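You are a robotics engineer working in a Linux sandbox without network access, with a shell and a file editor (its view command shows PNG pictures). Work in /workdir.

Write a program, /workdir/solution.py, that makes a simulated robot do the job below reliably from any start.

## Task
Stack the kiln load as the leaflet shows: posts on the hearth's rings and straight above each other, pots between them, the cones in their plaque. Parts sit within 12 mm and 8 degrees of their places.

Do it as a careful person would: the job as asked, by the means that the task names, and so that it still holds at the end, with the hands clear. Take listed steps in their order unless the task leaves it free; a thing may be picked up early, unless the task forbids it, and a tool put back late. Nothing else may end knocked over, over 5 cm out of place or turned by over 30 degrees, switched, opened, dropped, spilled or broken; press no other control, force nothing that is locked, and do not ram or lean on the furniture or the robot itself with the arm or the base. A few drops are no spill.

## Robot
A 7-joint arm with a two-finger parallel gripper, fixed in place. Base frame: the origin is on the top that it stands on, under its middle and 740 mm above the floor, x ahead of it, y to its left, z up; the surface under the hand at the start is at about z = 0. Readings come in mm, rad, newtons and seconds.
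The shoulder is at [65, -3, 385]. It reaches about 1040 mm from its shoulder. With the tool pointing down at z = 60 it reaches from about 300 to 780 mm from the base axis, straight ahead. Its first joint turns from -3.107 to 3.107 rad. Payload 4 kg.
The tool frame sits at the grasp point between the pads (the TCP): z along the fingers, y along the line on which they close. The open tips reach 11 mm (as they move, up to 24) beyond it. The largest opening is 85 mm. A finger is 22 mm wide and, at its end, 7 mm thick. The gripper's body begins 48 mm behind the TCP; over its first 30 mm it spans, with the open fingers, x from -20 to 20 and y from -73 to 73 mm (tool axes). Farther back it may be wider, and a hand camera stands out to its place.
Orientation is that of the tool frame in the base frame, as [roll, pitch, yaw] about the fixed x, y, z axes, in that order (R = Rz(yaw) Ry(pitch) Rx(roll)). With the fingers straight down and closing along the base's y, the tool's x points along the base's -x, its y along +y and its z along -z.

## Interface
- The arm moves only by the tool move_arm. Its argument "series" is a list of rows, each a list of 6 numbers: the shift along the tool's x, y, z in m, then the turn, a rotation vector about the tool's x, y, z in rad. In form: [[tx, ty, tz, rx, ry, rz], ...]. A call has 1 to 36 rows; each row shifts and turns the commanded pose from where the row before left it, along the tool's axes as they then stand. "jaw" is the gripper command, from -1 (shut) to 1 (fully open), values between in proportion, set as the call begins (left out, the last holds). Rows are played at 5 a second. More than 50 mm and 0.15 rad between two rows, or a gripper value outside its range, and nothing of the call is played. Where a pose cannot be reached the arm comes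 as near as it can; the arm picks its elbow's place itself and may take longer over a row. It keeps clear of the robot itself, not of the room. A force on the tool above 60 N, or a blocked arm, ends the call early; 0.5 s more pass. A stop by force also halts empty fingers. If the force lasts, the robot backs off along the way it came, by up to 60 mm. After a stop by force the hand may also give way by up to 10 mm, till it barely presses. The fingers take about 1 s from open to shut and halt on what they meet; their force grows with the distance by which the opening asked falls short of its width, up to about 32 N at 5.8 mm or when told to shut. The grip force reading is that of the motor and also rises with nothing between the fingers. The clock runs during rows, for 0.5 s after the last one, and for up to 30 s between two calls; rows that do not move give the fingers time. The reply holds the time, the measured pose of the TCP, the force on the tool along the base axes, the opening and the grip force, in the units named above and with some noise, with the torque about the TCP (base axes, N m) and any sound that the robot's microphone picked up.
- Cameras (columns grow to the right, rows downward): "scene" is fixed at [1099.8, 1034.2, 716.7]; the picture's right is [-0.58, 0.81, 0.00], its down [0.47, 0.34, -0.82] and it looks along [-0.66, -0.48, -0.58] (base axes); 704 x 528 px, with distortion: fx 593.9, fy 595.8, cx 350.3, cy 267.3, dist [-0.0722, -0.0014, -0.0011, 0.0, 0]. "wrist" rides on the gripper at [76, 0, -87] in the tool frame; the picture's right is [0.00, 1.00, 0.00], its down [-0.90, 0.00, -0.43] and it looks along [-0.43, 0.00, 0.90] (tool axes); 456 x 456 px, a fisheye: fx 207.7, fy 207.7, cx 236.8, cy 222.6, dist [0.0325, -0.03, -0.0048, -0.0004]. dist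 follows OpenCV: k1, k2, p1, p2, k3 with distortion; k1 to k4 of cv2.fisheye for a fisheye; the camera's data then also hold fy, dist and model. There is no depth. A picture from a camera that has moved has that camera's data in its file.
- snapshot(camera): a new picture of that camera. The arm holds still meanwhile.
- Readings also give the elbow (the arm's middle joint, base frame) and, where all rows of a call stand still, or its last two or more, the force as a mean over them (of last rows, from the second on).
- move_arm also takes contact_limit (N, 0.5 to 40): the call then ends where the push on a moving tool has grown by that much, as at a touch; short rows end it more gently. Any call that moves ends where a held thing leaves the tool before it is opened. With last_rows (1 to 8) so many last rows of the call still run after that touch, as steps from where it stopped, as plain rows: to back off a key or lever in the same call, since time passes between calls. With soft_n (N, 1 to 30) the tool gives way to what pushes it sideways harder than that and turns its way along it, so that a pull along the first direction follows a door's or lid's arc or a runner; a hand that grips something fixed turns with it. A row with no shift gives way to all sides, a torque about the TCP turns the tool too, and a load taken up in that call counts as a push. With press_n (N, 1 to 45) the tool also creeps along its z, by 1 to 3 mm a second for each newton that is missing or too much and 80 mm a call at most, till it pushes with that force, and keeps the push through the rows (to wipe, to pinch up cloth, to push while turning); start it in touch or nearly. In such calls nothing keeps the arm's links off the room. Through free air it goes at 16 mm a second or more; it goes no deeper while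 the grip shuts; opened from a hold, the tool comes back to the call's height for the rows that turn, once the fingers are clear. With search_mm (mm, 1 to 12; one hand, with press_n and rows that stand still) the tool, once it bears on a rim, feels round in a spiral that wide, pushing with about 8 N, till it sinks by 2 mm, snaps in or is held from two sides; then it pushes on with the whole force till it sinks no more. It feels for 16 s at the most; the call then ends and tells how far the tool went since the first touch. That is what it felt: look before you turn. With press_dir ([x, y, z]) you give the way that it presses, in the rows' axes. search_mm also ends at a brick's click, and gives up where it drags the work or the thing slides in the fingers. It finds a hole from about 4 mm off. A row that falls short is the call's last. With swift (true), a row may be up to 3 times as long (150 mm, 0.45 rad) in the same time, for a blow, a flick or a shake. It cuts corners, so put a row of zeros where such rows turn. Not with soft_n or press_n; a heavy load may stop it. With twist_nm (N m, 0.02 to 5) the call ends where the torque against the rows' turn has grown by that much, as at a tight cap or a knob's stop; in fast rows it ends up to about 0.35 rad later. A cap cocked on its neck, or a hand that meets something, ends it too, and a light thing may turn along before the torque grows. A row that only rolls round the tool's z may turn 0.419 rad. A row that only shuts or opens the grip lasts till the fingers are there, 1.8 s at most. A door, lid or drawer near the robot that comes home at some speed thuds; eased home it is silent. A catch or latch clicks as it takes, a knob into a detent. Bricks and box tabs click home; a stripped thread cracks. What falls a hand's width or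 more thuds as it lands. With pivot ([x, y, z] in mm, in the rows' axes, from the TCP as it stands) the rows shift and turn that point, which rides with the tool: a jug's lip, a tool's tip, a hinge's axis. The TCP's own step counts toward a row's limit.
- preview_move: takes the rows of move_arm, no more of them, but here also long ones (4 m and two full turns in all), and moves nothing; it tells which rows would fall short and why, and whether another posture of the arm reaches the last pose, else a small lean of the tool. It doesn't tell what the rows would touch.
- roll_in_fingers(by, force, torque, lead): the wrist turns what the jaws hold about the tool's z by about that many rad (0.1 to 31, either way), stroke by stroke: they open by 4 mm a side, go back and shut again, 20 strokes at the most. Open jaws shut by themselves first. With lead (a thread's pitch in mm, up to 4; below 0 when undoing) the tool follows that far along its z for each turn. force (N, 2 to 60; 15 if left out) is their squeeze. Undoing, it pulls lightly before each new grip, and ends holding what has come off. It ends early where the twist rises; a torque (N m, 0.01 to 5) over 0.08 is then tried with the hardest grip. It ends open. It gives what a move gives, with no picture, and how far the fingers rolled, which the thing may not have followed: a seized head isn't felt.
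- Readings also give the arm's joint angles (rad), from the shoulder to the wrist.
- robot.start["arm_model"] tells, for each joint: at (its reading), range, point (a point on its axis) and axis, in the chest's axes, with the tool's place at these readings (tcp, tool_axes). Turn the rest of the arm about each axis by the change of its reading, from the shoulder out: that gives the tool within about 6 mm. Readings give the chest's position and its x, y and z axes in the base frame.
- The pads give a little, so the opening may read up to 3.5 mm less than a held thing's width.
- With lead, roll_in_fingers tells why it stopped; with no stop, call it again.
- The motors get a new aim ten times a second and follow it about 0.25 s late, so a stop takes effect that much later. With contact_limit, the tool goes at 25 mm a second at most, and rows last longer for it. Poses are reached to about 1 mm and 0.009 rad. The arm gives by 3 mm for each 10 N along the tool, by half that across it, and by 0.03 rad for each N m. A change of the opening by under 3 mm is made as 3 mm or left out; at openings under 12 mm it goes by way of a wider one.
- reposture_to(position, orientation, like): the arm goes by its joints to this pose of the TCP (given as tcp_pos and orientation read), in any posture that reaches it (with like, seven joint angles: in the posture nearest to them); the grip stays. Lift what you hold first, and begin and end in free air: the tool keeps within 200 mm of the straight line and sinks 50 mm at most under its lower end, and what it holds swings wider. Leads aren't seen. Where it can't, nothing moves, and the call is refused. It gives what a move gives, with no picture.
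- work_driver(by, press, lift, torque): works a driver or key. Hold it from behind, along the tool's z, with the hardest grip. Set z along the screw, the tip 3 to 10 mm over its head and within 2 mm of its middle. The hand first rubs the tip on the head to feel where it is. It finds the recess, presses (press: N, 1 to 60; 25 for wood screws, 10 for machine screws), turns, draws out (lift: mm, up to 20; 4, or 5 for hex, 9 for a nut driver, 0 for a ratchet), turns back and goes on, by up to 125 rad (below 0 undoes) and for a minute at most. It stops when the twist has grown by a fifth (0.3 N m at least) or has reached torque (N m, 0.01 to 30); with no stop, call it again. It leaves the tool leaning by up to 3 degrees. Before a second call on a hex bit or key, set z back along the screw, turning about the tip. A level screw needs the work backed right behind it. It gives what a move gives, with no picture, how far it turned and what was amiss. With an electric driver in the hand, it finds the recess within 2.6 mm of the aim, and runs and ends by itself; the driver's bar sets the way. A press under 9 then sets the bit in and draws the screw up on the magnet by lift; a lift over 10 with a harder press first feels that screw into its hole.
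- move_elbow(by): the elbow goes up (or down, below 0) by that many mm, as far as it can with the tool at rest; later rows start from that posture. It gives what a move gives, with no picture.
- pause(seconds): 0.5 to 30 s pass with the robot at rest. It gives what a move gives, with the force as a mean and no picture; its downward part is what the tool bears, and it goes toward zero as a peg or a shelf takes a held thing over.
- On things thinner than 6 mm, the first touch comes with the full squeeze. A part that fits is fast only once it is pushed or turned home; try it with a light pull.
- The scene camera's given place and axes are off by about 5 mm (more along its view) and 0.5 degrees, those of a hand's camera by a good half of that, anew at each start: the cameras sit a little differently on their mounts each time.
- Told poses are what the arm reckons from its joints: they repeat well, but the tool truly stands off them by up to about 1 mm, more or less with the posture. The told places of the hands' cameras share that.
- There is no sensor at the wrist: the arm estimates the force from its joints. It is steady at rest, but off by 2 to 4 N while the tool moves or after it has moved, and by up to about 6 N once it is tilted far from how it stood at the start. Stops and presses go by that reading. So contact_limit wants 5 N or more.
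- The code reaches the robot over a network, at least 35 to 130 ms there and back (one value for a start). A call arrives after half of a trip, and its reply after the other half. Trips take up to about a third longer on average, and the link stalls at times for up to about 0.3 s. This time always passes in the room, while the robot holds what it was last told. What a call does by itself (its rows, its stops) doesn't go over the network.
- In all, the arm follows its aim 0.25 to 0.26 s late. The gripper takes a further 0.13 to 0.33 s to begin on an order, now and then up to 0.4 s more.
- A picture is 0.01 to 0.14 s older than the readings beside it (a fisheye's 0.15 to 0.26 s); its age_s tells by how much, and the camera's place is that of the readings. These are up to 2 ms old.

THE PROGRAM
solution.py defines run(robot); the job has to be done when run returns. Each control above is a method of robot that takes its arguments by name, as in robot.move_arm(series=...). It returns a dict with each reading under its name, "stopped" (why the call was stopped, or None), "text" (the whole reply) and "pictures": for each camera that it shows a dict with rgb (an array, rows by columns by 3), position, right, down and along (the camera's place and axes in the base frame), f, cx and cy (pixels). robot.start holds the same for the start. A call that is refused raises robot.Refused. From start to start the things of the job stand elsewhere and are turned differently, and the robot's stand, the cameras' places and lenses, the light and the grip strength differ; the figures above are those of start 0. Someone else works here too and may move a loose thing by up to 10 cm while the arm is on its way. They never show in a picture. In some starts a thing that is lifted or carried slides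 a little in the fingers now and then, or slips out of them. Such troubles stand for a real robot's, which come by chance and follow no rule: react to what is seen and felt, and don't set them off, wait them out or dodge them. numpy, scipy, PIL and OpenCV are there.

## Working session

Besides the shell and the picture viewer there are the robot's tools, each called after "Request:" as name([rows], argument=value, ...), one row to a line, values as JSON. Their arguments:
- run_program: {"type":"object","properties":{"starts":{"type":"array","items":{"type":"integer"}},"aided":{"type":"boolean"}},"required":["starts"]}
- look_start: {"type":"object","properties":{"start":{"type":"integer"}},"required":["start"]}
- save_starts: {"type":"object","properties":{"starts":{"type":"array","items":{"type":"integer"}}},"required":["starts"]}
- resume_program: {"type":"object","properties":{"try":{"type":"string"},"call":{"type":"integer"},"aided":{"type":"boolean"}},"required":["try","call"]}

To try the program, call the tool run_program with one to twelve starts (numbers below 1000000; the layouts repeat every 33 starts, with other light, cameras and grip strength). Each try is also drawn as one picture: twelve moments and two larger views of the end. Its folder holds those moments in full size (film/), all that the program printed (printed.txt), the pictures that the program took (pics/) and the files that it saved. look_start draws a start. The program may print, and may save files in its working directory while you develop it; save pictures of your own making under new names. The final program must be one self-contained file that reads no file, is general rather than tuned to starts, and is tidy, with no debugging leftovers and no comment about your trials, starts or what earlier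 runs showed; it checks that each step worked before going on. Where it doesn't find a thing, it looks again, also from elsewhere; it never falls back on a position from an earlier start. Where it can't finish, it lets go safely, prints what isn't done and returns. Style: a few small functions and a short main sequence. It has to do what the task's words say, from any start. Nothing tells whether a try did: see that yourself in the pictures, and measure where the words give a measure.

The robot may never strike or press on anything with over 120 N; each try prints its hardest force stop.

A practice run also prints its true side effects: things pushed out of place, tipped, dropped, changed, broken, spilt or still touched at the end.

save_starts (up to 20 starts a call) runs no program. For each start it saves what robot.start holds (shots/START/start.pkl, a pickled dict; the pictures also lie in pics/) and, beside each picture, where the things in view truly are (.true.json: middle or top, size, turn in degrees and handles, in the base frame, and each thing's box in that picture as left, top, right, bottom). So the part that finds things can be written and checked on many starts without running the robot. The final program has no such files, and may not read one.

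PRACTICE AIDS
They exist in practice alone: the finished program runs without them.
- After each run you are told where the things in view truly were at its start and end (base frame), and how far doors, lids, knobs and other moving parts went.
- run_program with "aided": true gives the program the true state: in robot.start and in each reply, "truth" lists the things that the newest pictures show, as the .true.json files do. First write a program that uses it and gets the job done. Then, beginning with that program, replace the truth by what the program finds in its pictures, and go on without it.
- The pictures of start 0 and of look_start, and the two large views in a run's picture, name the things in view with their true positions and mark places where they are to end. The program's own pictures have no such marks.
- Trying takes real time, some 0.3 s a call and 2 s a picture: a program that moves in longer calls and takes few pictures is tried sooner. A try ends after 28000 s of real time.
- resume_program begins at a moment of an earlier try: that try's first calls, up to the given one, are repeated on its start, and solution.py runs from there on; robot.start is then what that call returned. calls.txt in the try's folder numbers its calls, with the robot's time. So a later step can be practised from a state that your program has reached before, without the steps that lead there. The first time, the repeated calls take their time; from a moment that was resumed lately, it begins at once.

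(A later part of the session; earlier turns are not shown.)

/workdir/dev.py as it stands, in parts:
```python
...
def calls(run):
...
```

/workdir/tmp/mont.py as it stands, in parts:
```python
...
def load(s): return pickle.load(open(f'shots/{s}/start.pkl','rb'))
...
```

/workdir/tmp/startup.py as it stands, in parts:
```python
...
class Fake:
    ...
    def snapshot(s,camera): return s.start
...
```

View /workdir/tmp/a.png

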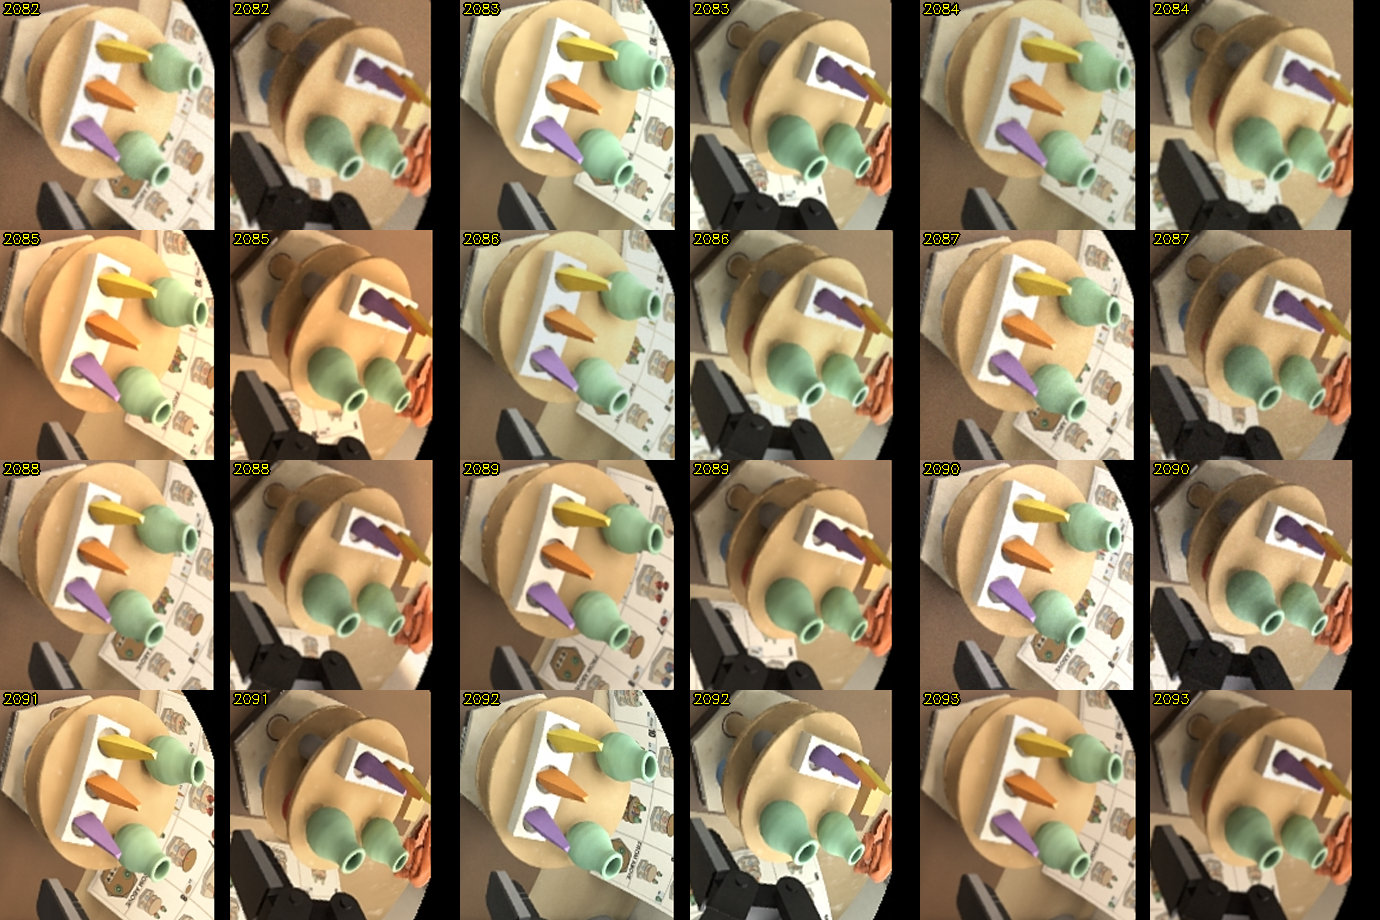

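View /workdir/runs/040_start2091/film.png

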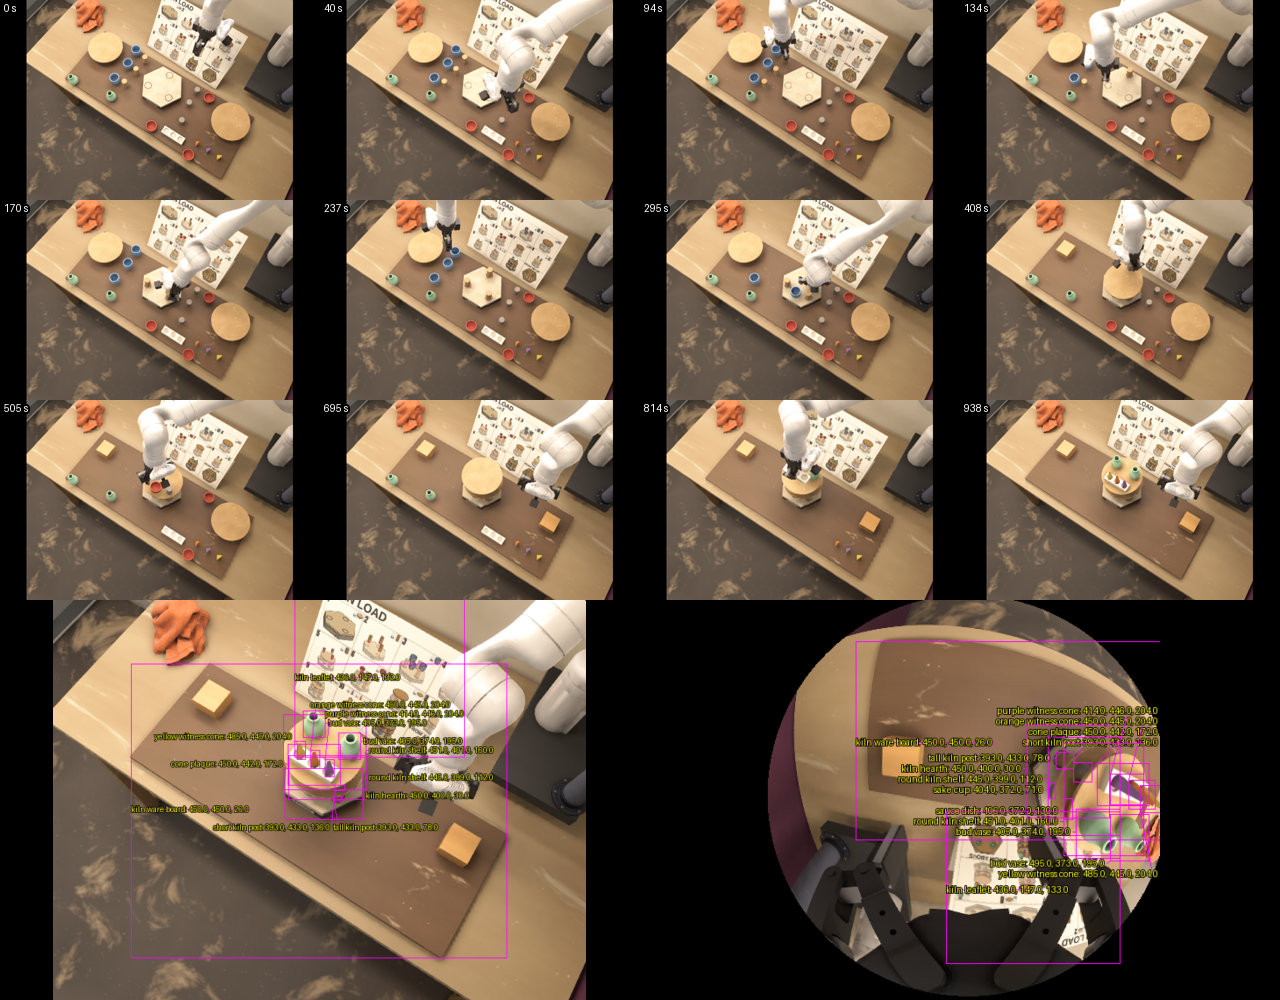

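Request:
run_program(starts=[2094,2095,2096,2097,2098,2099,2100,2101,2102,2103,2104])

```text
start 2094: the program ran to its end; ended at 767 s after 413 calls; force stops 0; side effects: none; picture: runs/041_start2094/film.png
truly, at the start (base frame, mm): tall kiln post middle [582.0, -264.0, 42.0], turned 135.0 degrees; sake cup middle [618.0, -309.0, 35.0], turned 17.0 degrees; tall kiln post middle [635.0, -210.0, 42.0], turned 135.0 degrees; sake cup middle [686.0, -251.0, 35.0], turned 135.0 degrees; tall kiln post middle [702.0, -144.0, 42.0], turned -96.0 degrees; sake cup middle [744.0, -193.0, 35.0], turned 135.0 degrees; round kiln shelf middle [764.0, -367.0, 56.0], turned 135.0 degrees; short kiln post middle [373.0, -54.0, 32.0], turned 135.0 degrees; sauce dish middle [374.0, 43.0, 26.0], turned 12.0 degrees; short kiln post middle [426.0, -1.0, 32.0], turned 135.0 degrees; sauce dish middle [389.0, 306.0, 26.0], turned 135.0 degrees; short kiln post middle [479.0, 52.0, 32.0], turned 135.0 degrees; sauce dish middle [443.0, 108.0, 26.0], turned 135.0 degrees; round kiln shelf middle [269.0, 127.0, 56.0], turned 135.0 degrees; bud vase middle [810.0, -121.0, 43.0], turned 37.0 degrees; bud vase middle [897.0, -232.0, 43.0], turned 42.0 degrees
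truly, at the end (base frame, mm): tall kiln post middle [514.0, -42.0, 78.0], turned 150.0 degrees; sake cup middle [479.0, -91.0, 71.0], turned 135.0 degrees; round kiln shelf middle [533.0, -108.0, 112.0], turned 105.0 degrees; short kiln post middle [515.0, -41.0, 136.0], turned 119.0 degrees; sauce dish middle [479.0, -93.0, 130.0], turned 105.0 degrees; round kiln shelf middle [529.0, -105.0, 160.0], turned -34.0 degrees; bud vase middle [543.0, -156.0, 195.0], turned 22.0 degrees; bud vase middle [479.0, -94.0, 195.0], turned -33.0 degrees; cone plaque middle [562.0, -77.0, 172.0], turned 135.0 degrees; yellow witness cone middle [589.0, -101.0, 204.0], turned 135.0 degrees; orange witness cone middle [558.0, -78.0, 204.0], turned -106.0 degrees; purple witness cone middle [538.0, -51.0, 204.0], turned 132.0 degrees; kiln hearth middle [530.0, -106.0, 30.0], turned 135.0 degrees; kiln ware board middle [566.0, -70.0, 26.0], turned 135.0 degrees; kiln leaflet middle [361.0, -285.0, 133.0], turned 134.0 degrees
The kiln load is stacked.

start 2095: the program ran to its end; ended at 795 s after 430 calls; force stops 0; side effects: none; picture: runs/041_start2095/film.png
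truly, at the start (base frame, mm): tall kiln post middle [594.0, 342.0, 42.0], turned -134.0 degrees; sake cup middle [663.0, 325.0, 35.0], turned 180.0 degrees; tall kiln post middle [598.0, 400.0, 42.0], turned 180.0 degrees; sake cup middle [663.0, 407.0, 35.0], turned 180.0 degrees; tall kiln post middle [598.0, 475.0, 42.0], turned 180.0 degrees; sake cup middle [663.0, 489.0, 35.0], turned 180.0 degrees; round kiln shelf middle [800.0, 380.0, 56.0], turned 180.0 degrees; short kiln post middle [302.0, 325.0, 32.0], turned 180.0 degrees; sauce dish middle [181.0, 274.0, 21.0], turned -174.0 degrees; short kiln post middle [302.0, 400.0, 32.0], turned 180.0 degrees; sauce dish middle [234.0, 493.0, 26.0], turned -1.0 degrees; short kiln post middle [289.0, 494.0, 32.0], turned 33.0 degrees; sauce dish middle [121.0, 609.0, 26.0], turned 2.0 degrees; round kiln shelf middle [100.0, 380.0, 56.0], turned 180.0 degrees; bud vase middle [665.0, 583.0, 43.0], turned -120.0 degrees; bud vase middle [532.0, 584.0, 43.0], turned 12.0 degrees
truly, at the end (base frame, mm): tall kiln post middle [508.0, 434.0, 78.0], turned -165.0 degrees; sake cup middle [404.0, 374.0, 71.0], turned 119.0 degrees; tall kiln post middle [392.0, 433.0, 78.0], turned 180.0 degrees; round kiln shelf middle [448.0, 401.0, 112.0], turned -163.0 degrees; short kiln post middle [393.0, 435.0, 136.0], turned 164.0 degrees; sauce dish middle [405.0, 374.0, 130.0], turned -28.0 degrees; round kiln shelf middle [451.0, 400.0, 160.0], turned 28.0 degrees; bud vase middle [406.0, 374.0, 195.0], turned -76.0 degrees; bud vase middle [495.0, 374.0, 195.0], turned -3.0 degrees; cone plaque middle [449.0, 443.0, 172.0], turned 180.0 degrees; yellow witness cone middle [485.0, 446.0, 204.0], turned 180.0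 degrees; orange witness cone middle [449.0, 446.0, 204.0], turned 180.0 degrees; purple witness cone middle [414.0, 446.0, 204.0], turned 180.0 degrees; kiln hearth middle [450.0, 400.0, 30.0], turned -180.0 degrees; kiln ware board middle [450.0, 450.0, 26.0], turned -180.0 degrees; kiln leaflet middle [495.0, 157.0, 133.0], turned -177.0 degrees
The kiln load is stacked.

start 2096: the program ran to its end; ended at 757 s after 404 calls; force stops 0; side effects: none; picture: runs/041_start2096/film.png
truly, at the start (base frame, mm): tall kiln post middle [593.0, 308.0, 42.0], turned -59.0 degrees; sake cup middle [663.0, 325.0, 35.0], turned -180.0 degrees; tall kiln post middle [602.0, 420.0, 42.0], turned 118.0 degrees; sake cup middle [707.0, 250.0, 23.0], turned -104.0 degrees; tall kiln post middle [598.0, 475.0, 42.0], turned -180.0 degrees; sake cup middle [663.0, 489.0, 35.0], turned -180.0 degrees; round kiln shelf middle [800.0, 380.0, 56.0], turned -180.0 degrees; short kiln post middle [302.0, 325.0, 32.0], turned 180.0 degrees; sauce dish middle [225.0, 351.0, 26.0], turned 115.0 degrees; short kiln post middle [302.0, 400.0, 32.0], turned 180.0 degrees; sauce dish middle [219.0, 482.0, 26.0], turned 106.0 degrees; short kiln post middle [302.0, 475.0, 32.0], turned -180.0 degrees; sauce dish middle [191.0, 605.0, 26.0], turned 97.0 degrees; round kiln shelf middle [100.0, 380.0, 56.0], turned -180.0 degrees; bud vase middle [528.0, 606.0, 43.0], turned -64.0 degrees; bud vase middle [721.0, 597.0, 43.0], turned -54.0 degrees
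truly, at the end (base frame, mm): tall kiln post middle [507.0, 435.0, 78.0], turned 118.0 degrees; sake cup middle [404.0, 375.0, 71.0], turned -89.0 degrees; tall kiln post middle [392.0, 434.0, 78.0], turned -180.0 degrees; round kiln shelf middle [449.0, 400.0, 112.0], turned -163.0 degrees; short kiln post middle [393.0, 434.0, 136.0], turned 165.0 degrees; short kiln post middle [507.0, 434.0, 136.0], turned 165.0 degrees; sauce dish middle [403.0, 376.0, 130.0], turned 67.0 degrees; round kiln shelf middle [449.0, 401.0, 160.0], turned 21.0 degrees; bud vase middle [493.0, 374.0, 195.0], turned -79.0 degrees; bud vase middle [405.0, 376.0, 195.0], turned 6.0 degrees; cone plaque middle [449.0, 445.0, 172.0], turned -180.0 degrees; yellow witness cone middle [486.0, 449.0, 204.0], turned 180.0 degrees; orange witness cone middle [450.0, 449.0, 204.0], turned 180.0 degrees; purple witness cone middle [412.0, 449.0, 204.0], turned 180.0 degrees; kiln hearth middle [450.0, 400.0, 30.0], turned -180.0 degrees; kiln ware board middle [450.0, 450.0, 26.0], turned -180.0 degrees
The kiln load is stacked.

start 2097: the program ran to its end; ended at 791 s after 411 calls; force stops 0; side effects: none; picture: runs/041_start2097/film.png
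truly, at the start (base frame, mm): tall kiln post middle [602.0, 313.0, 42.0], turned 65.0 degrees; sake cup middle [663.0, 325.0, 35.0], turned -180.0 degrees; tall kiln post middle [598.0, 400.0, 42.0], turned -180.0 degrees; sake cup middle [663.0, 407.0, 35.0], turned -180.0 degrees; tall kiln post middle [598.0, 475.0, 42.0], turned -180.0 degrees; sake cup middle [663.0, 489.0, 35.0], turned -180.0 degrees; round kiln shelf middle [800.0, 380.0, 56.0], turned -180.0 degrees; short kiln post middle [302.0, 325.0, 32.0], turned 180.0 degrees; sauce dish middle [205.0, 294.0, 26.0], turned -81.0 degrees; short kiln post middle [302.0, 400.0, 32.0], turned 180.0 degrees; sauce dish middle [237.0, 407.0, 26.0], turned -180.0 degrees; short kiln post middle [302.0, 475.0, 32.0], turned -180.0 degrees; sauce dish middle [74.0, 629.0, 20.0], turned 55.0 degrees; round kiln shelf middle [100.0, 380.0, 56.0], turned -180.0 degrees; bud vase middle [838.0, 565.0, 43.0], turned -33.0 degrees; bud vase middle [673.0, 578.0, 43.0], turned -172.0 degrees
truly, at the end (base frame, mm): sake cup middle [405.0, 375.0, 71.0], turned 120.0 degrees; tall kiln post middle [393.0, 434.0, 78.0], turned -179.0 degrees; round kiln shelf middle [448.0, 401.0, 112.0], turned -163.0 degrees; short kiln post middle [394.0, 434.0, 136.0], turned 165.0 degrees; sauce dish middle [403.0, 376.0, 130.0], turned 73.0 degrees; round kiln shelf middle [453.0, 401.0, 160.0], turned 21.0 degrees; bud vase middle [406.0, 374.0, 195.0], turned 57.0 degrees; bud vase middle [495.0, 372.0, 195.0], turned -174.0 degrees; cone plaque middle [450.0, 444.0, 172.0], turned 180.0 degrees; yellow witness cone middle [486.0, 448.0, 204.0], turned 180.0 degrees; orange witness cone middle [450.0, 448.0, 204.0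], turned 179.0 degrees; purple witness cone middle [414.0, 448.0, 204.0], turned 180.0 degrees; kiln hearth middle [450.0, 400.0, 30.0], turned -180.0 degrees; kiln ware board middle [450.0, 450.0, 26.0], turned -180.0 degrees; kiln leaflet middle [431.0, 115.0, 133.0], turned -176.0 degrees
The kiln load is stacked.

start 2098: the program ran to its end; ended at 810 s after 432 calls; force stops 0; side effects: none; picture: runs/041_start2098/film.png
truly, at the start (base frame, mm): tall kiln post middle [598.0, 325.0, 42.0], turned -180.0 degrees; sake cup middle [663.0, 325.0, 35.0], turned 180.0 degrees; tall kiln post middle [598.0, 400.0, 42.0], turned -180.0 degrees; sake cup middle [663.0, 407.0, 35.0], turned -180.0 degrees; tall kiln post middle [598.0, 475.0, 42.0], turned -180.0 degrees; sake cup middle [661.0, 514.0, 35.0], turned 24.0 degrees; round kiln shelf middle [800.0, 380.0, 56.0], turned -180.0 degrees; short kiln post middle [302.0, 325.0, 32.0], turned 180.0 degrees; sauce dish middle [237.0, 325.0, 26.0], turned -180.0 degrees; short kiln post middle [302.0, 400.0, 32.0], turned 180.0 degrees; sauce dish middle [235.0, 448.0, 26.0], turned 152.0 degrees; short kiln post middle [302.0, 475.0, 32.0], turned -180.0 degrees; sauce dish middle [108.0, 613.0, 26.0], turned 13.0 degrees; round kiln shelf middle [100.0, 380.0, 56.0], turned -180.0 degrees; bud vase middle [738.0, 567.0, 43.0], turned 2.0 degrees; bud vase middle [667.0, 599.0, 43.0], turned -139.0 degrees
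truly, at the end (base frame, mm): sake cup middle [450.0, 453.0, 71.0], turned -165.0 degrees; sake cup middle [404.0, 374.0, 71.0], turned 119.0 degrees; tall kiln post middle [392.0, 433.0, 78.0], turned -180.0 degrees; round kiln shelf middle [449.0, 399.0, 112.0], turned -169.0 degrees; short kiln post middle [392.0, 435.0, 136.0], turned 150.0 degrees; sauce dish middle [403.0, 376.0, 130.0], turned -32.0 degrees; round kiln shelf middle [450.0, 399.0, 160.0], turned 23.0 degrees; bud vase middle [404.0, 375.0, 195.0], turned 62.0 degrees; bud vase middle [495.0, 374.0, 195.0], turned -138.0 degrees; cone plaque middle [450.0, 444.0, 172.0], turned 180.0 degrees; yellow witness cone middle [486.0, 448.0, 204.0], turned 180.0 degrees; orange witness cone middle [447.0, 444.0, 204.0], turned -60.0 degrees; purple witness cone middle [414.0, 449.0, 204.0], turned 180.0 degrees; kiln hearth middle [450.0, 400.0, 30.0], turned -180.0 degrees; kiln ware board middle [450.0, 450.0, 26.0], turned -180.0 degrees
Looking again: the cup is not where it was.
The kiln load is stacked.

start 2099: the program ran to its end; ended at 750 s after 406 calls; force stops 0; side effects: none; picture: runs/041_start2099/film.png
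truly, at the start (base frame, mm): tall kiln post middle [591.0, 337.0, 42.0], turned 57.0 degrees; sake cup middle [663.0, 325.0, 35.0], turned 180.0 degrees; tall kiln post middle [598.0, 400.0, 42.0], turned -180.0 degrees; sake cup middle [663.0, 407.0, 35.0], turned -180.0 degrees; tall kiln post middle [598.0, 475.0, 42.0], turned -180.0 degrees; sake cup middle [725.0, 517.0, 35.0], turned -79.0 degrees; round kiln shelf middle [800.0, 380.0, 56.0], turned -180.0 degrees; short kiln post middle [302.0, 325.0, 32.0], turned 180.0 degrees; sauce dish middle [229.0, 316.0, 26.0], turned -118.0 degrees; short kiln post middle [305.0, 420.0, 32.0], turned 163.0 degrees; sauce dish middle [234.0, 466.0, 26.0], turned 115.0 degrees; short kiln post middle [302.0, 475.0, 32.0], turned -180.0 degrees; sauce dish middle [138.0, 606.0, 26.0], turned -134.0 degrees; round kiln shelf middle [100.0, 380.0, 56.0], turned -180.0 degrees; bud vase middle [712.0, 612.0, 43.0], turned 83.0 degrees; bud vase middle [592.0, 602.0, 43.0], turned -171.0 degrees
truly, at the end (base frame, mm): sake cup middle [404.0, 374.0, 71.0], turned 119.0 degrees; tall kiln post middle [392.0, 434.0, 78.0], turned -180.0 degrees; round kiln shelf middle [449.0, 400.0, 112.0], turned -169.0 degrees; short kiln post middle [392.0, 434.0, 136.0], turned 165.0 degrees; sauce dish middle [404.0, 375.0, 130.0], turned -178.0 degrees; round kiln shelf middle [448.0, 401.0, 160.0], turned 23.0 degrees; bud vase middle [405.0, 375.0, 195.0], turned 143.0 degrees; bud vase middle [494.0, 374.0, 195.0], turned 174.0 degrees; cone plaque middle [451.0, 444.0, 172.0], turned 180.0 degrees; yellow witness cone middle [486.0, 448.0, 204.0], turned 180.0 degrees; orange witness cone middle [453.0, 444.0, 204.0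], turned 60.0 degrees; purple witness cone middle [412.0, 444.0, 204.0], turned -60.0 degrees; kiln hearth middle [450.0, 400.0, 30.0], turned -180.0 degrees; kiln ware board middle [450.0, 450.0, 26.0], turned -180.0 degrees; kiln leaflet middle [520.0, 121.0, 133.0], turned -177.0 degrees
The kiln load is stacked.

start 2100: the program ran to its end; ended at 866 s after 450 calls; force stops 0; side effects: none; picture: runs/041_start2100/film.png
truly, at the start (base frame, mm): tall kiln post middle [598.0, 325.0, 42.0], turned -180.0 degrees; sake cup middle [654.0, 308.0, 35.0], turned 0.0 degrees; tall kiln post middle [598.0, 400.0, 42.0], turned -180.0 degrees; sake cup middle [663.0, 407.0, 35.0], turned 180.0 degrees; tall kiln post middle [598.0, 475.0, 42.0], turned -180.0 degrees; sake cup middle [663.0, 489.0, 35.0], turned -180.0 degrees; round kiln shelf middle [800.0, 380.0, 56.0], turned -180.0 degrees; short kiln post middle [302.0, 325.0, 32.0], turned 180.0 degrees; sauce dish middle [237.0, 325.0, 26.0], turned 180.0 degrees; short kiln post middle [312.0, 388.0, 32.0], turned -26.0 degrees; sauce dish middle [217.0, 412.0, 26.0], turned -35.0 degrees; short kiln post middle [308.0, 466.0, 32.0], turned -174.0 degrees; sauce dish middle [101.0, 592.0, 26.0], turned 1.0 degrees; round kiln shelf middle [100.0, 380.0, 56.0], turned -180.0 degrees; bud vase middle [824.0, 514.0, 43.0], turned -154.0 degrees; bud vase middle [654.0, 577.0, 43.0], turned 97.0 degrees
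truly, at the end (base frame, mm): sake cup middle [405.0, 372.0, 71.0], turned 120.0 degrees; tall kiln post middle [393.0, 434.0, 78.0], turned -166.0 degrees; round kiln shelf middle [448.0, 401.0, 112.0], turned -163.0 degrees; short kiln post middle [393.0, 434.0, 136.0], turned 150.0 degrees; sauce dish middle [405.0, 373.0, 130.0], turned 165.0 degrees; round kiln shelf middle [451.0, 398.0, 160.0], turned 24.0 degrees; bud vase middle [404.0, 374.0, 195.0], turned -78.0 degrees; bud vase middle [496.0, 373.0, 195.0], turned 77.0 degrees; cone plaque middle [449.0, 443.0, 172.0], turned 180.0 degrees; yellow witness cone middle [484.0, 446.0, 204.0], turned 180.0 degrees; orange witness cone middle [448.0, 446.0, 204.0], turned 180.0 degrees; purple witness cone middle [413.0, 446.0, 204.0], turned 180.0 degrees; kiln hearth middle [450.0, 400.0, 30.0], turned -180.0 degrees; kiln ware board middle [450.0, 450.0, 26.0], turned -180.0 degrees; kiln leaflet middle [480.0, 109.0, 133.0], turned -166.0 degrees
Looking again: stopped in row 4: the held thing left the tool; the commanded pose is now the measured one.
The kiln load is stacked.

start 2101: the program ran to its end; ended at 771 s after 412 calls; force stops 0; side effects: none; picture: runs/041_start2101/film.png
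truly, at the start (base frame, mm): tall kiln post middle [598.0, 325.0, 42.0], turned -180.0 degrees; sake cup middle [663.0, 325.0, 35.0], turned 180.0 degrees; tall kiln post middle [598.0, 400.0, 42.0], turned -180.0 degrees; sake cup middle [663.0, 407.0, 35.0], turned -180.0 degrees; tall kiln post middle [598.0, 475.0, 42.0], turned -180.0 degrees; sake cup middle [692.0, 512.0, 35.0], turned 97.0 degrees; round kiln shelf middle [800.0, 380.0, 56.0], turned -180.0 degrees; short kiln post middle [302.0, 325.0, 32.0], turned 180.0 degrees; sauce dish middle [218.0, 294.0, 26.0], turned 3.0 degrees; short kiln post middle [302.0, 400.0, 32.0], turned 180.0 degrees; sauce dish middle [330.0, 629.0, 20.0], turned 172.0 degrees; short kiln post middle [302.0, 475.0, 32.0], turned -180.0 degrees; sauce dish middle [414.0, 596.0, 26.0], turned -22.0 degrees; round kiln shelf middle [100.0, 380.0, 56.0], turned -180.0 degrees; bud vase middle [688.0, 590.0, 43.0], turned 165.0 degrees; bud vase middle [751.0, 583.0, 43.0], turned -93.0 degrees
truly, at the end (base frame, mm): tall kiln post middle [507.0, 435.0, 78.0], turned -180.0 degrees; sake cup middle [405.0, 374.0, 71.0], turned 120.0 degrees; tall kiln post middle [392.0, 435.0, 78.0], turned 180.0 degrees; round kiln shelf middle [449.0, 399.0, 112.0], turned 102.0 degrees; short kiln post middle [392.0, 435.0, 136.0], turned 150.0 degrees; short kiln post middle [507.0, 434.0, 136.0], turned 165.0 degrees; sauce dish middle [402.0, 376.0, 130.0], turned -163.0 degrees; round kiln shelf middle [448.0, 401.0, 160.0], turned 21.0 degrees; bud vase middle [495.0, 374.0, 195.0], turned 179.0 degrees; bud vase middle [404.0, 375.0, 195.0], turned -33.0 degrees; cone plaque middle [449.0, 444.0, 172.0], turned -180.0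 degrees; yellow witness cone middle [484.0, 448.0, 204.0], turned 180.0 degrees; orange witness cone middle [449.0, 448.0, 204.0], turned -179.0 degrees; purple witness cone middle [413.0, 447.0, 204.0], turned 179.0 degrees; kiln hearth middle [450.0, 400.0, 30.0], turned 180.0 degrees; kiln ware board middle [450.0, 450.0, 26.0], turned 180.0 degrees
The kiln load is stacked.

start 2102: the program ran to its end; ended at 774 s after 407 calls; force stops 0; side effects: none; picture: runs/041_start2102/film.png
truly, at the start (base frame, mm): tall kiln post middle [598.0, 310.0, 42.0], turned -77.0 degrees; sake cup middle [665.0, 314.0, 35.0], turned 139.0 degrees; tall kiln post middle [598.0, 400.0, 42.0], turned -180.0 degrees; sake cup middle [663.0, 407.0, 35.0], turned -180.0 degrees; tall kiln post middle [598.0, 475.0, 42.0], turned -180.0 degrees; sake cup middle [776.0, 514.0, 35.0], turned -142.0 degrees; round kiln shelf middle [800.0, 380.0, 56.0], turned -180.0 degrees; short kiln post middle [302.0, 325.0, 32.0], turned 180.0 degrees; sauce dish middle [237.0, 325.0, 26.0], turned -180.0 degrees; short kiln post middle [302.0, 400.0, 32.0], turned 180.0 degrees; sauce dish middle [237.0, 407.0, 26.0], turned -180.0 degrees; short kiln post middle [302.0, 475.0, 32.0], turned -180.0 degrees; sauce dish middle [448.0, 584.0, 26.0], turned 79.0 degrees; round kiln shelf middle [100.0, 380.0, 56.0], turned -180.0 degrees; bud vase middle [774.0, 585.0, 43.0], turned -175.0 degrees; bud vase middle [668.0, 593.0, 43.0], turned -48.0 degrees
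truly, at the end (base frame, mm): sake cup middle [404.0, 376.0, 71.0], turned 120.0 degrees; tall kiln post middle [392.0, 434.0, 78.0], turned -180.0 degrees; round kiln shelf middle [451.0, 400.0, 112.0], turned -168.0 degrees; short kiln post middle [393.0, 434.0, 136.0], turned 150.0 degrees; sauce dish middle [406.0, 375.0, 130.0], turned 63.0 degrees; round kiln shelf middle [451.0, 401.0, 160.0], turned 23.0 degrees; bud vase middle [406.0, 376.0, 195.0], turned -102.0 degrees; bud vase middle [495.0, 375.0, 195.0], turned -48.0 degrees; cone plaque middle [450.0, 445.0, 172.0], turned 180.0 degrees; yellow witness cone middle [487.0, 449.0, 204.0], turned 179.0 degrees; orange witness cone middle [451.0, 449.0, 204.0], turned 180.0 degrees; purple witness cone middle [415.0, 449.0, 204.0], turned 180.0 degrees; kiln hearth middle [450.0, 400.0, 30.0], turned 180.0 degrees; kiln ware board middle [450.0, 450.0, 26.0], turned -180.0 degrees; kiln leaflet middle [407.0, 136.0, 133.0], turned -178.0 degrees
The kiln load is stacked.

start 2103: the program ran to its end; ended at 776 s after 414 calls; force stops 0; side effects: none; picture: runs/041_start2103/film.png
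truly, at the start (base frame, mm): tall kiln post middle [608.0, 317.0, 42.0], turned 179.0 degrees; sake cup middle [663.0, 325.0, 35.0], turned 180.0 degrees; tall kiln post middle [598.0, 400.0, 42.0], turned -180.0 degrees; sake cup middle [663.0, 407.0, 35.0], turned -180.0 degrees; tall kiln post middle [598.0, 475.0, 42.0], turned -180.0 degrees; sake cup middle [665.0, 517.0, 35.0], turned -172.0 degrees; round kiln shelf middle [800.0, 380.0, 56.0], turned -180.0 degrees; short kiln post middle [302.0, 325.0, 32.0], turned 180.0 degrees; sauce dish middle [212.0, 369.0, 26.0], turned 173.0 degrees; short kiln post middle [302.0, 400.0, 32.0], turned 180.0 degrees; sauce dish middle [398.0, 598.0, 26.0], turned -22.0 degrees; short kiln post middle [304.0, 460.0, 32.0], turned 96.0 degrees; sauce dish middle [126.0, 628.0, 20.0], turned -27.0 degrees; round kiln shelf middle [100.0, 380.0, 56.0], turned -180.0 degrees; bud vase middle [735.0, 591.0, 43.0], turned 49.0 degrees; bud vase middle [830.0, 585.0, 43.0], turned 34.0 degrees
truly, at the end (base frame, mm): sake cup middle [449.0, 454.0, 71.0], turned -165.0 degrees; sake cup middle [404.0, 373.0, 71.0], turned 120.0 degrees; tall kiln post middle [392.0, 433.0, 78.0], turned -165.0 degrees; round kiln shelf middle [450.0, 400.0, 112.0], turned -169.0 degrees; short kiln post middle [392.0, 434.0, 136.0], turned 150.0 degrees; sauce dish middle [403.0, 376.0, 130.0], turned -13.0 degrees; round kiln shelf middle [448.0, 400.0, 160.0], turned 24.0 degrees; bud vase middle [494.0, 375.0, 195.0], turned 94.0 degrees; bud vase middle [403.0, 376.0, 195.0], turned 123.0 degrees; cone plaque middle [451.0, 444.0, 172.0], turned 180.0 degrees; yellow witness cone middle [487.0, 448.0, 204.0], turned -180.0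 degrees; orange witness cone middle [449.0, 447.0, 204.0], turned -180.0 degrees; purple witness cone middle [411.0, 443.0, 204.0], turned -60.0 degrees; kiln hearth middle [450.0, 400.0, 30.0], turned -180.0 degrees; kiln ware board middle [450.0, 450.0, 26.0], turned -180.0 degrees
The kiln load is stacked.

start 2104: the program ran to its end; ended at 1110 s after 472 calls; force stops 0; side effects: kiln dish broken; picture: runs/041_start2104/film.png
truly, at the start (base frame, mm): tall kiln post middle [598.0, 325.0, 42.0], turned -180.0 degrees; sake cup middle [663.0, 325.0, 35.0], turned -180.0 degrees; tall kiln post middle [598.0, 400.0, 42.0], turned -180.0 degrees; sake cup middle [663.0, 407.0, 35.0], turned -180.0 degrees; tall kiln post middle [607.0, 466.0, 42.0], turned -173.0 degrees; sake cup middle [663.0, 489.0, 35.0], turned -180.0 degrees; round kiln shelf middle [800.0, 380.0, 56.0], turned -180.0 degrees; short kiln post middle [293.0, 334.0, 32.0], turned 32.0 degrees; sauce dish middle [230.0, 294.0, 26.0], turned -171.0 degrees; short kiln post middle [311.0, 396.0, 32.0], turned -170.0 degrees; sauce dish middle [140.0, 627.0, 21.0], turned 76.0 degrees; short kiln post middle [302.0, 475.0, 32.0], turned 180.0 degrees; sauce dish middle [213.0, 435.0, 26.0], turned -32.0 degrees; round kiln shelf middle [100.0, 380.0, 56.0], turned -180.0 degrees; bud vase middle [510.0, 605.0, 43.0], turned 180.0 degrees; bud vase middle [813.0, 575.0, 43.0], turned 92.0 degrees
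truly, at the end (base frame, mm): tall kiln post middle [450.0, 334.0, 78.0], turned -165.0 degrees; tall kiln post middle [508.0, 434.0, 78.0], turned -180.0 degrees; sake cup middle [495.0, 374.0, 71.0], turned 180.0 degrees; round kiln shelf middle [446.0, 401.0, 112.0], turned -162.0 degrees; short kiln post middle [392.0, 434.0, 136.0], turned 4.0 degrees; sauce dish middle [404.0, 373.0, 130.0], turned -127.0 degrees; short kiln post middle [506.0, 433.0, 136.0], turned 160.0 degrees; sauce dish middle [11609.0, 8607.0, -60732.0], turned 155.0 degrees; short kiln post middle [450.0, 334.0, 136.0], turned 150.0 degrees; sauce dish middle [450.0, 452.0, 130.0], turned -46.0 degrees; round kiln shelf middle [100.0, 380.0, 56.0], turned -180.0 degrees; bud vase middle [510.0, 605.0, 43.0], turned 180.0 degrees; bud vase middle [813.0, 575.0, 43.0], turned 92.0 degrees; cone plaque middle [285.0, 565.0, 20.0], turned -180.0 degrees; yellow witness cone middle [65.0, 543.0, 42.0], turned -180.0 degrees; orange witness cone middle [175.0, 543.0, 42.0], turned -180.0 degrees
Looking again: stopped in row 11: the held thing left the tool; the commanded pose is now the measured one.
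Looking again: no dish was found that can be brought to its place.
Looking again: no dish was found that can be brought to its place.
Looking again: no dish was found that can be brought to its place.
Looking again: no dish was found that can be brought to its place.
Looking again: no dish was found that can be brought to its place.
Not in place: dish, shelf, vase, vase, plaque, yellow cone, orange cone, purple cone.
```

```bash
cd /workdir; python - <<'E'
L=[l.split() for l in open('runs/041_start2104/calls.txt')]
import json,glob,os
sn=[l for l in L if l[-1]=='snapshot']
fs=sorted(glob.glob('runs/041_start2104/pics/*wrist.json'),key=lambda p:int(os.path.basename(p).split('_')[0]))[1:]
for l,f in list(zip(sn,fs)):
    d=json.load(open(f))
    if 380<float(l[1])<600: print(l[0],l[1],os.path.basename(f),[round(x) for x in d['position']],end=' | ')
print(); print(';'.join(' '.join([l[0],l[1],l[-1][0]]) for l in L if 255<int(l[0])<290))
E
```

```text
205 397.7 239_wrist.json [363, 537, 304] | 209 406.0 244_wrist.json [267, 487, 213] | 212 409.1 247_wrist.json [268, 487, 168] | 223 431.9 259_wrist.json [515, 489, 318] | 227 439.6 263_wrist.json [131, 674, 248] | 229 441.7 265_wrist.json [194, 697, 229] | 232 444.8 268_wrist.json [163, 688, 176] | 243 465.1 280_wrist.json [206, 473, 359] | 247 472.2 284_wrist.json [465, 561, 358] | 251 480.0 289_wrist.json [449, 454, 359] | 255 484.7 293_wrist.json [696, 445, 375] | 262 517.9 301_wrist.json [188, 564, 359] | 266 526.6 305_wrist.json [234, 396, 358] | 270 534.6 309_wrist.json [546, 554, 376] | 274 539.0 314_wrist.json [761, 318, 375] | 279 576.1 320_wrist.json [306, 370, 189] | 282 579.2 323_wrist.json [307, 370, 144] | 
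256 508.5 m;257 511.1 m;258 512.9 r;259 514.8 r;260 516.5 r;261 517.7 m;262 517.9 s;263 521.6 r;264 525.2 r;265 526.5 m;266 526.6 s;267 529.9 r;268 533.2 r;269 534.5 m;270 534.6 s;271 536.1 r;272 537.6 r;273 538.9 m;274 539.0 s;275 570.7 r;276 572.5 r;277 574.3 r;278 576.0 m;279 576.1 s;280 577.4 m;281 579.1 m;282 579.2 s;283 582.3 m;284 584.3 m;285 585.9 m;286 587.4 m;287 589.3 r;288 591.1 r;289 592.3 m
```

```bash
cd /workdir && sed -n 227,242p runs/041_start2104/calls.txt | tr '\n' ';'; cat > solution.py <<'E'
def run(robot):
    r = robot.start
    print({k: v for k, v in r.items() if k not in ('pictures', 'arm_model', 'truth')}['text'][:700])
    for i in range(6):
        s = robot.snapshot(camera='scene')
        print([(t['centre'], t['tilt']) for t in s.get('truth', []) if 'dish' in t['name']])
    robot.snapshot(camera='wrist')
E
```

```text
227 439.6 s snapshot;228 441.5 s move_arm;229 441.7 s snapshot;230 443.0 s move_arm;231 444.6 s move_arm;232 444.8 s snapshot;233 448.3 s move_arm;234 450.2 s move_arm;235 453.2 s move_arm;236 454.7 s move_arm;237 455.7 s reposture_to;238 456.6 s reposture_to;239 458.9 s move_arm;240 460.8 s reposture_to;241 462.5 s reposture_to;242 464.9 s move_arm;
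```

Request:
resume_program(try="041_start2104", call=235, aided=true)

```text
start 2104: the program ran to its end; ended at 454 s after 7 calls; force stops 0; side effects: kiln dish broken; picture: runs/042_start2104/film.png
truly, at the start (base frame, mm): tall kiln post middle [598.0, 325.0, 42.0], turned -180.0 degrees; sake cup middle [663.0, 325.0, 35.0], turned -180.0 degrees; tall kiln post middle [598.0, 400.0, 42.0], turned -180.0 degrees; sake cup middle [663.0, 407.0, 35.0], turned -180.0 degrees; tall kiln post middle [607.0, 466.0, 42.0], turned -173.0 degrees; sake cup middle [663.0, 489.0, 35.0], turned -180.0 degrees; round kiln shelf middle [800.0, 380.0, 56.0], turned -180.0 degrees; short kiln post middle [293.0, 334.0, 32.0], turned 32.0 degrees; sauce dish middle [230.0, 294.0, 26.0], turned -171.0 degrees; short kiln post middle [311.0, 396.0, 32.0], turned -170.0 degrees; sauce dish middle [140.0, 627.0, 21.0], turned 76.0 degrees; short kiln post middle [302.0, 475.0, 32.0], turned 180.0 degrees; sauce dish middle [213.0, 435.0, 26.0], turned -32.0 degrees; round kiln shelf middle [100.0, 380.0, 56.0], turned -180.0 degrees; bud vase middle [510.0, 605.0, 43.0], turned 180.0 degrees; bud vase middle [813.0, 575.0, 43.0], turned 92.0 degrees
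truly, at the end (base frame, mm): sake cup middle [449.0, 452.0, 71.0], turned -165.0 degrees; tall kiln post middle [508.0, 434.0, 78.0], turned -180.0 degrees; sake cup middle [495.0, 374.0, 71.0], turned 180.0 degrees; round kiln shelf middle [446.0, 401.0, 112.0], turned -162.0 degrees; short kiln post middle [391.0, 434.0, 136.0], turned 4.0 degrees; sauce dish middle [230.0, 294.0, 26.0], turned -171.0 degrees; short kiln post middle [506.0, 433.0, 136.0], turned 160.0 degrees; sauce dish middle [11609.0, 8607.0, -60732.0], turned 155.0 degrees; short kiln post middle [450.0, 334.0, 136.0], turned 150.0 degrees; sauce dish middle [450.0, 452.0, 130.0], turned -46.0 degrees; round kiln shelf middle [100.0, 380.0, 56.0], turned -180.0 degrees; bud vase middle [510.0, 605.0, 43.0], turned 180.0 degrees; bud vase middle [813.0, 575.0, 43.0], turned 92.0 degrees; cone plaque middle [285.0, 565.0, 20.0], turned -180.0 degrees; yellow witness cone middle [65.0, 543.0, 42.0], turned -180.0 degrees; orange witness cone middle [175.0, 543.0, 42.0], turned -180.0 degrees
clock: 453.2
tcp_pos: [203.2, 589.4, 85.7]
orientation: [-2.883, -0.143, 1.827]
ft_force: [1.3, 1.7, 0.7]
moment: [-0.2, 0.32, -0.04]
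gripper_width: 9.6
grip_force: 1.2
joint angles: [1.175, 1.082, -0.017, 1.182, -0.34, 0.951, 0.873]
elbow: [208.1, 341.0, 583.1]
joints allow a turn about the tool's z of: [4.363, -2.967]
chest position: [0.1, 0.1, 384.8]
chest axes: [[1.0, 0.0, 0.0], [0.0, 1.0, 0.0], [0.0, 0.0, 1.0]]
heard: crash
stopped in row 11: the held thing left the tool; the commanded pose is now the measured one
[([230.0, 294.0, 26.0], 0), ([11609.0, 8607.0, -60732.0], 55), ([450.0, 452.0, 130.0], 0)]
[([230.0, 294.0, 26.0], 0), ([11609.0, 8607.0, -60732.0], 55), ([450.0, 452.0, 130.0], 0)]
[([230.0, 294.0, 26.0], 0), ([11609.0, 8607.0, -60732.0], 55), ([450.0, 452.0, 130.0], 0)]
[([230.0, 294.0, 26.0], 0), ([11609.0, 8607.0, -60732.0], 55), ([450.0, 452.0, 130.0], 0)]
[([230.0, 294.0, 26.0], 0), ([11609.0, 8607.0, -60732.0], 55), ([450.0, 452.0, 130.0], 0)]
[([230.0, 294.0, 26.0], 0), ([11609.0, 8607.0, -60732.0], 55), ([450.0, 452.0, 130.0], 0)]
```

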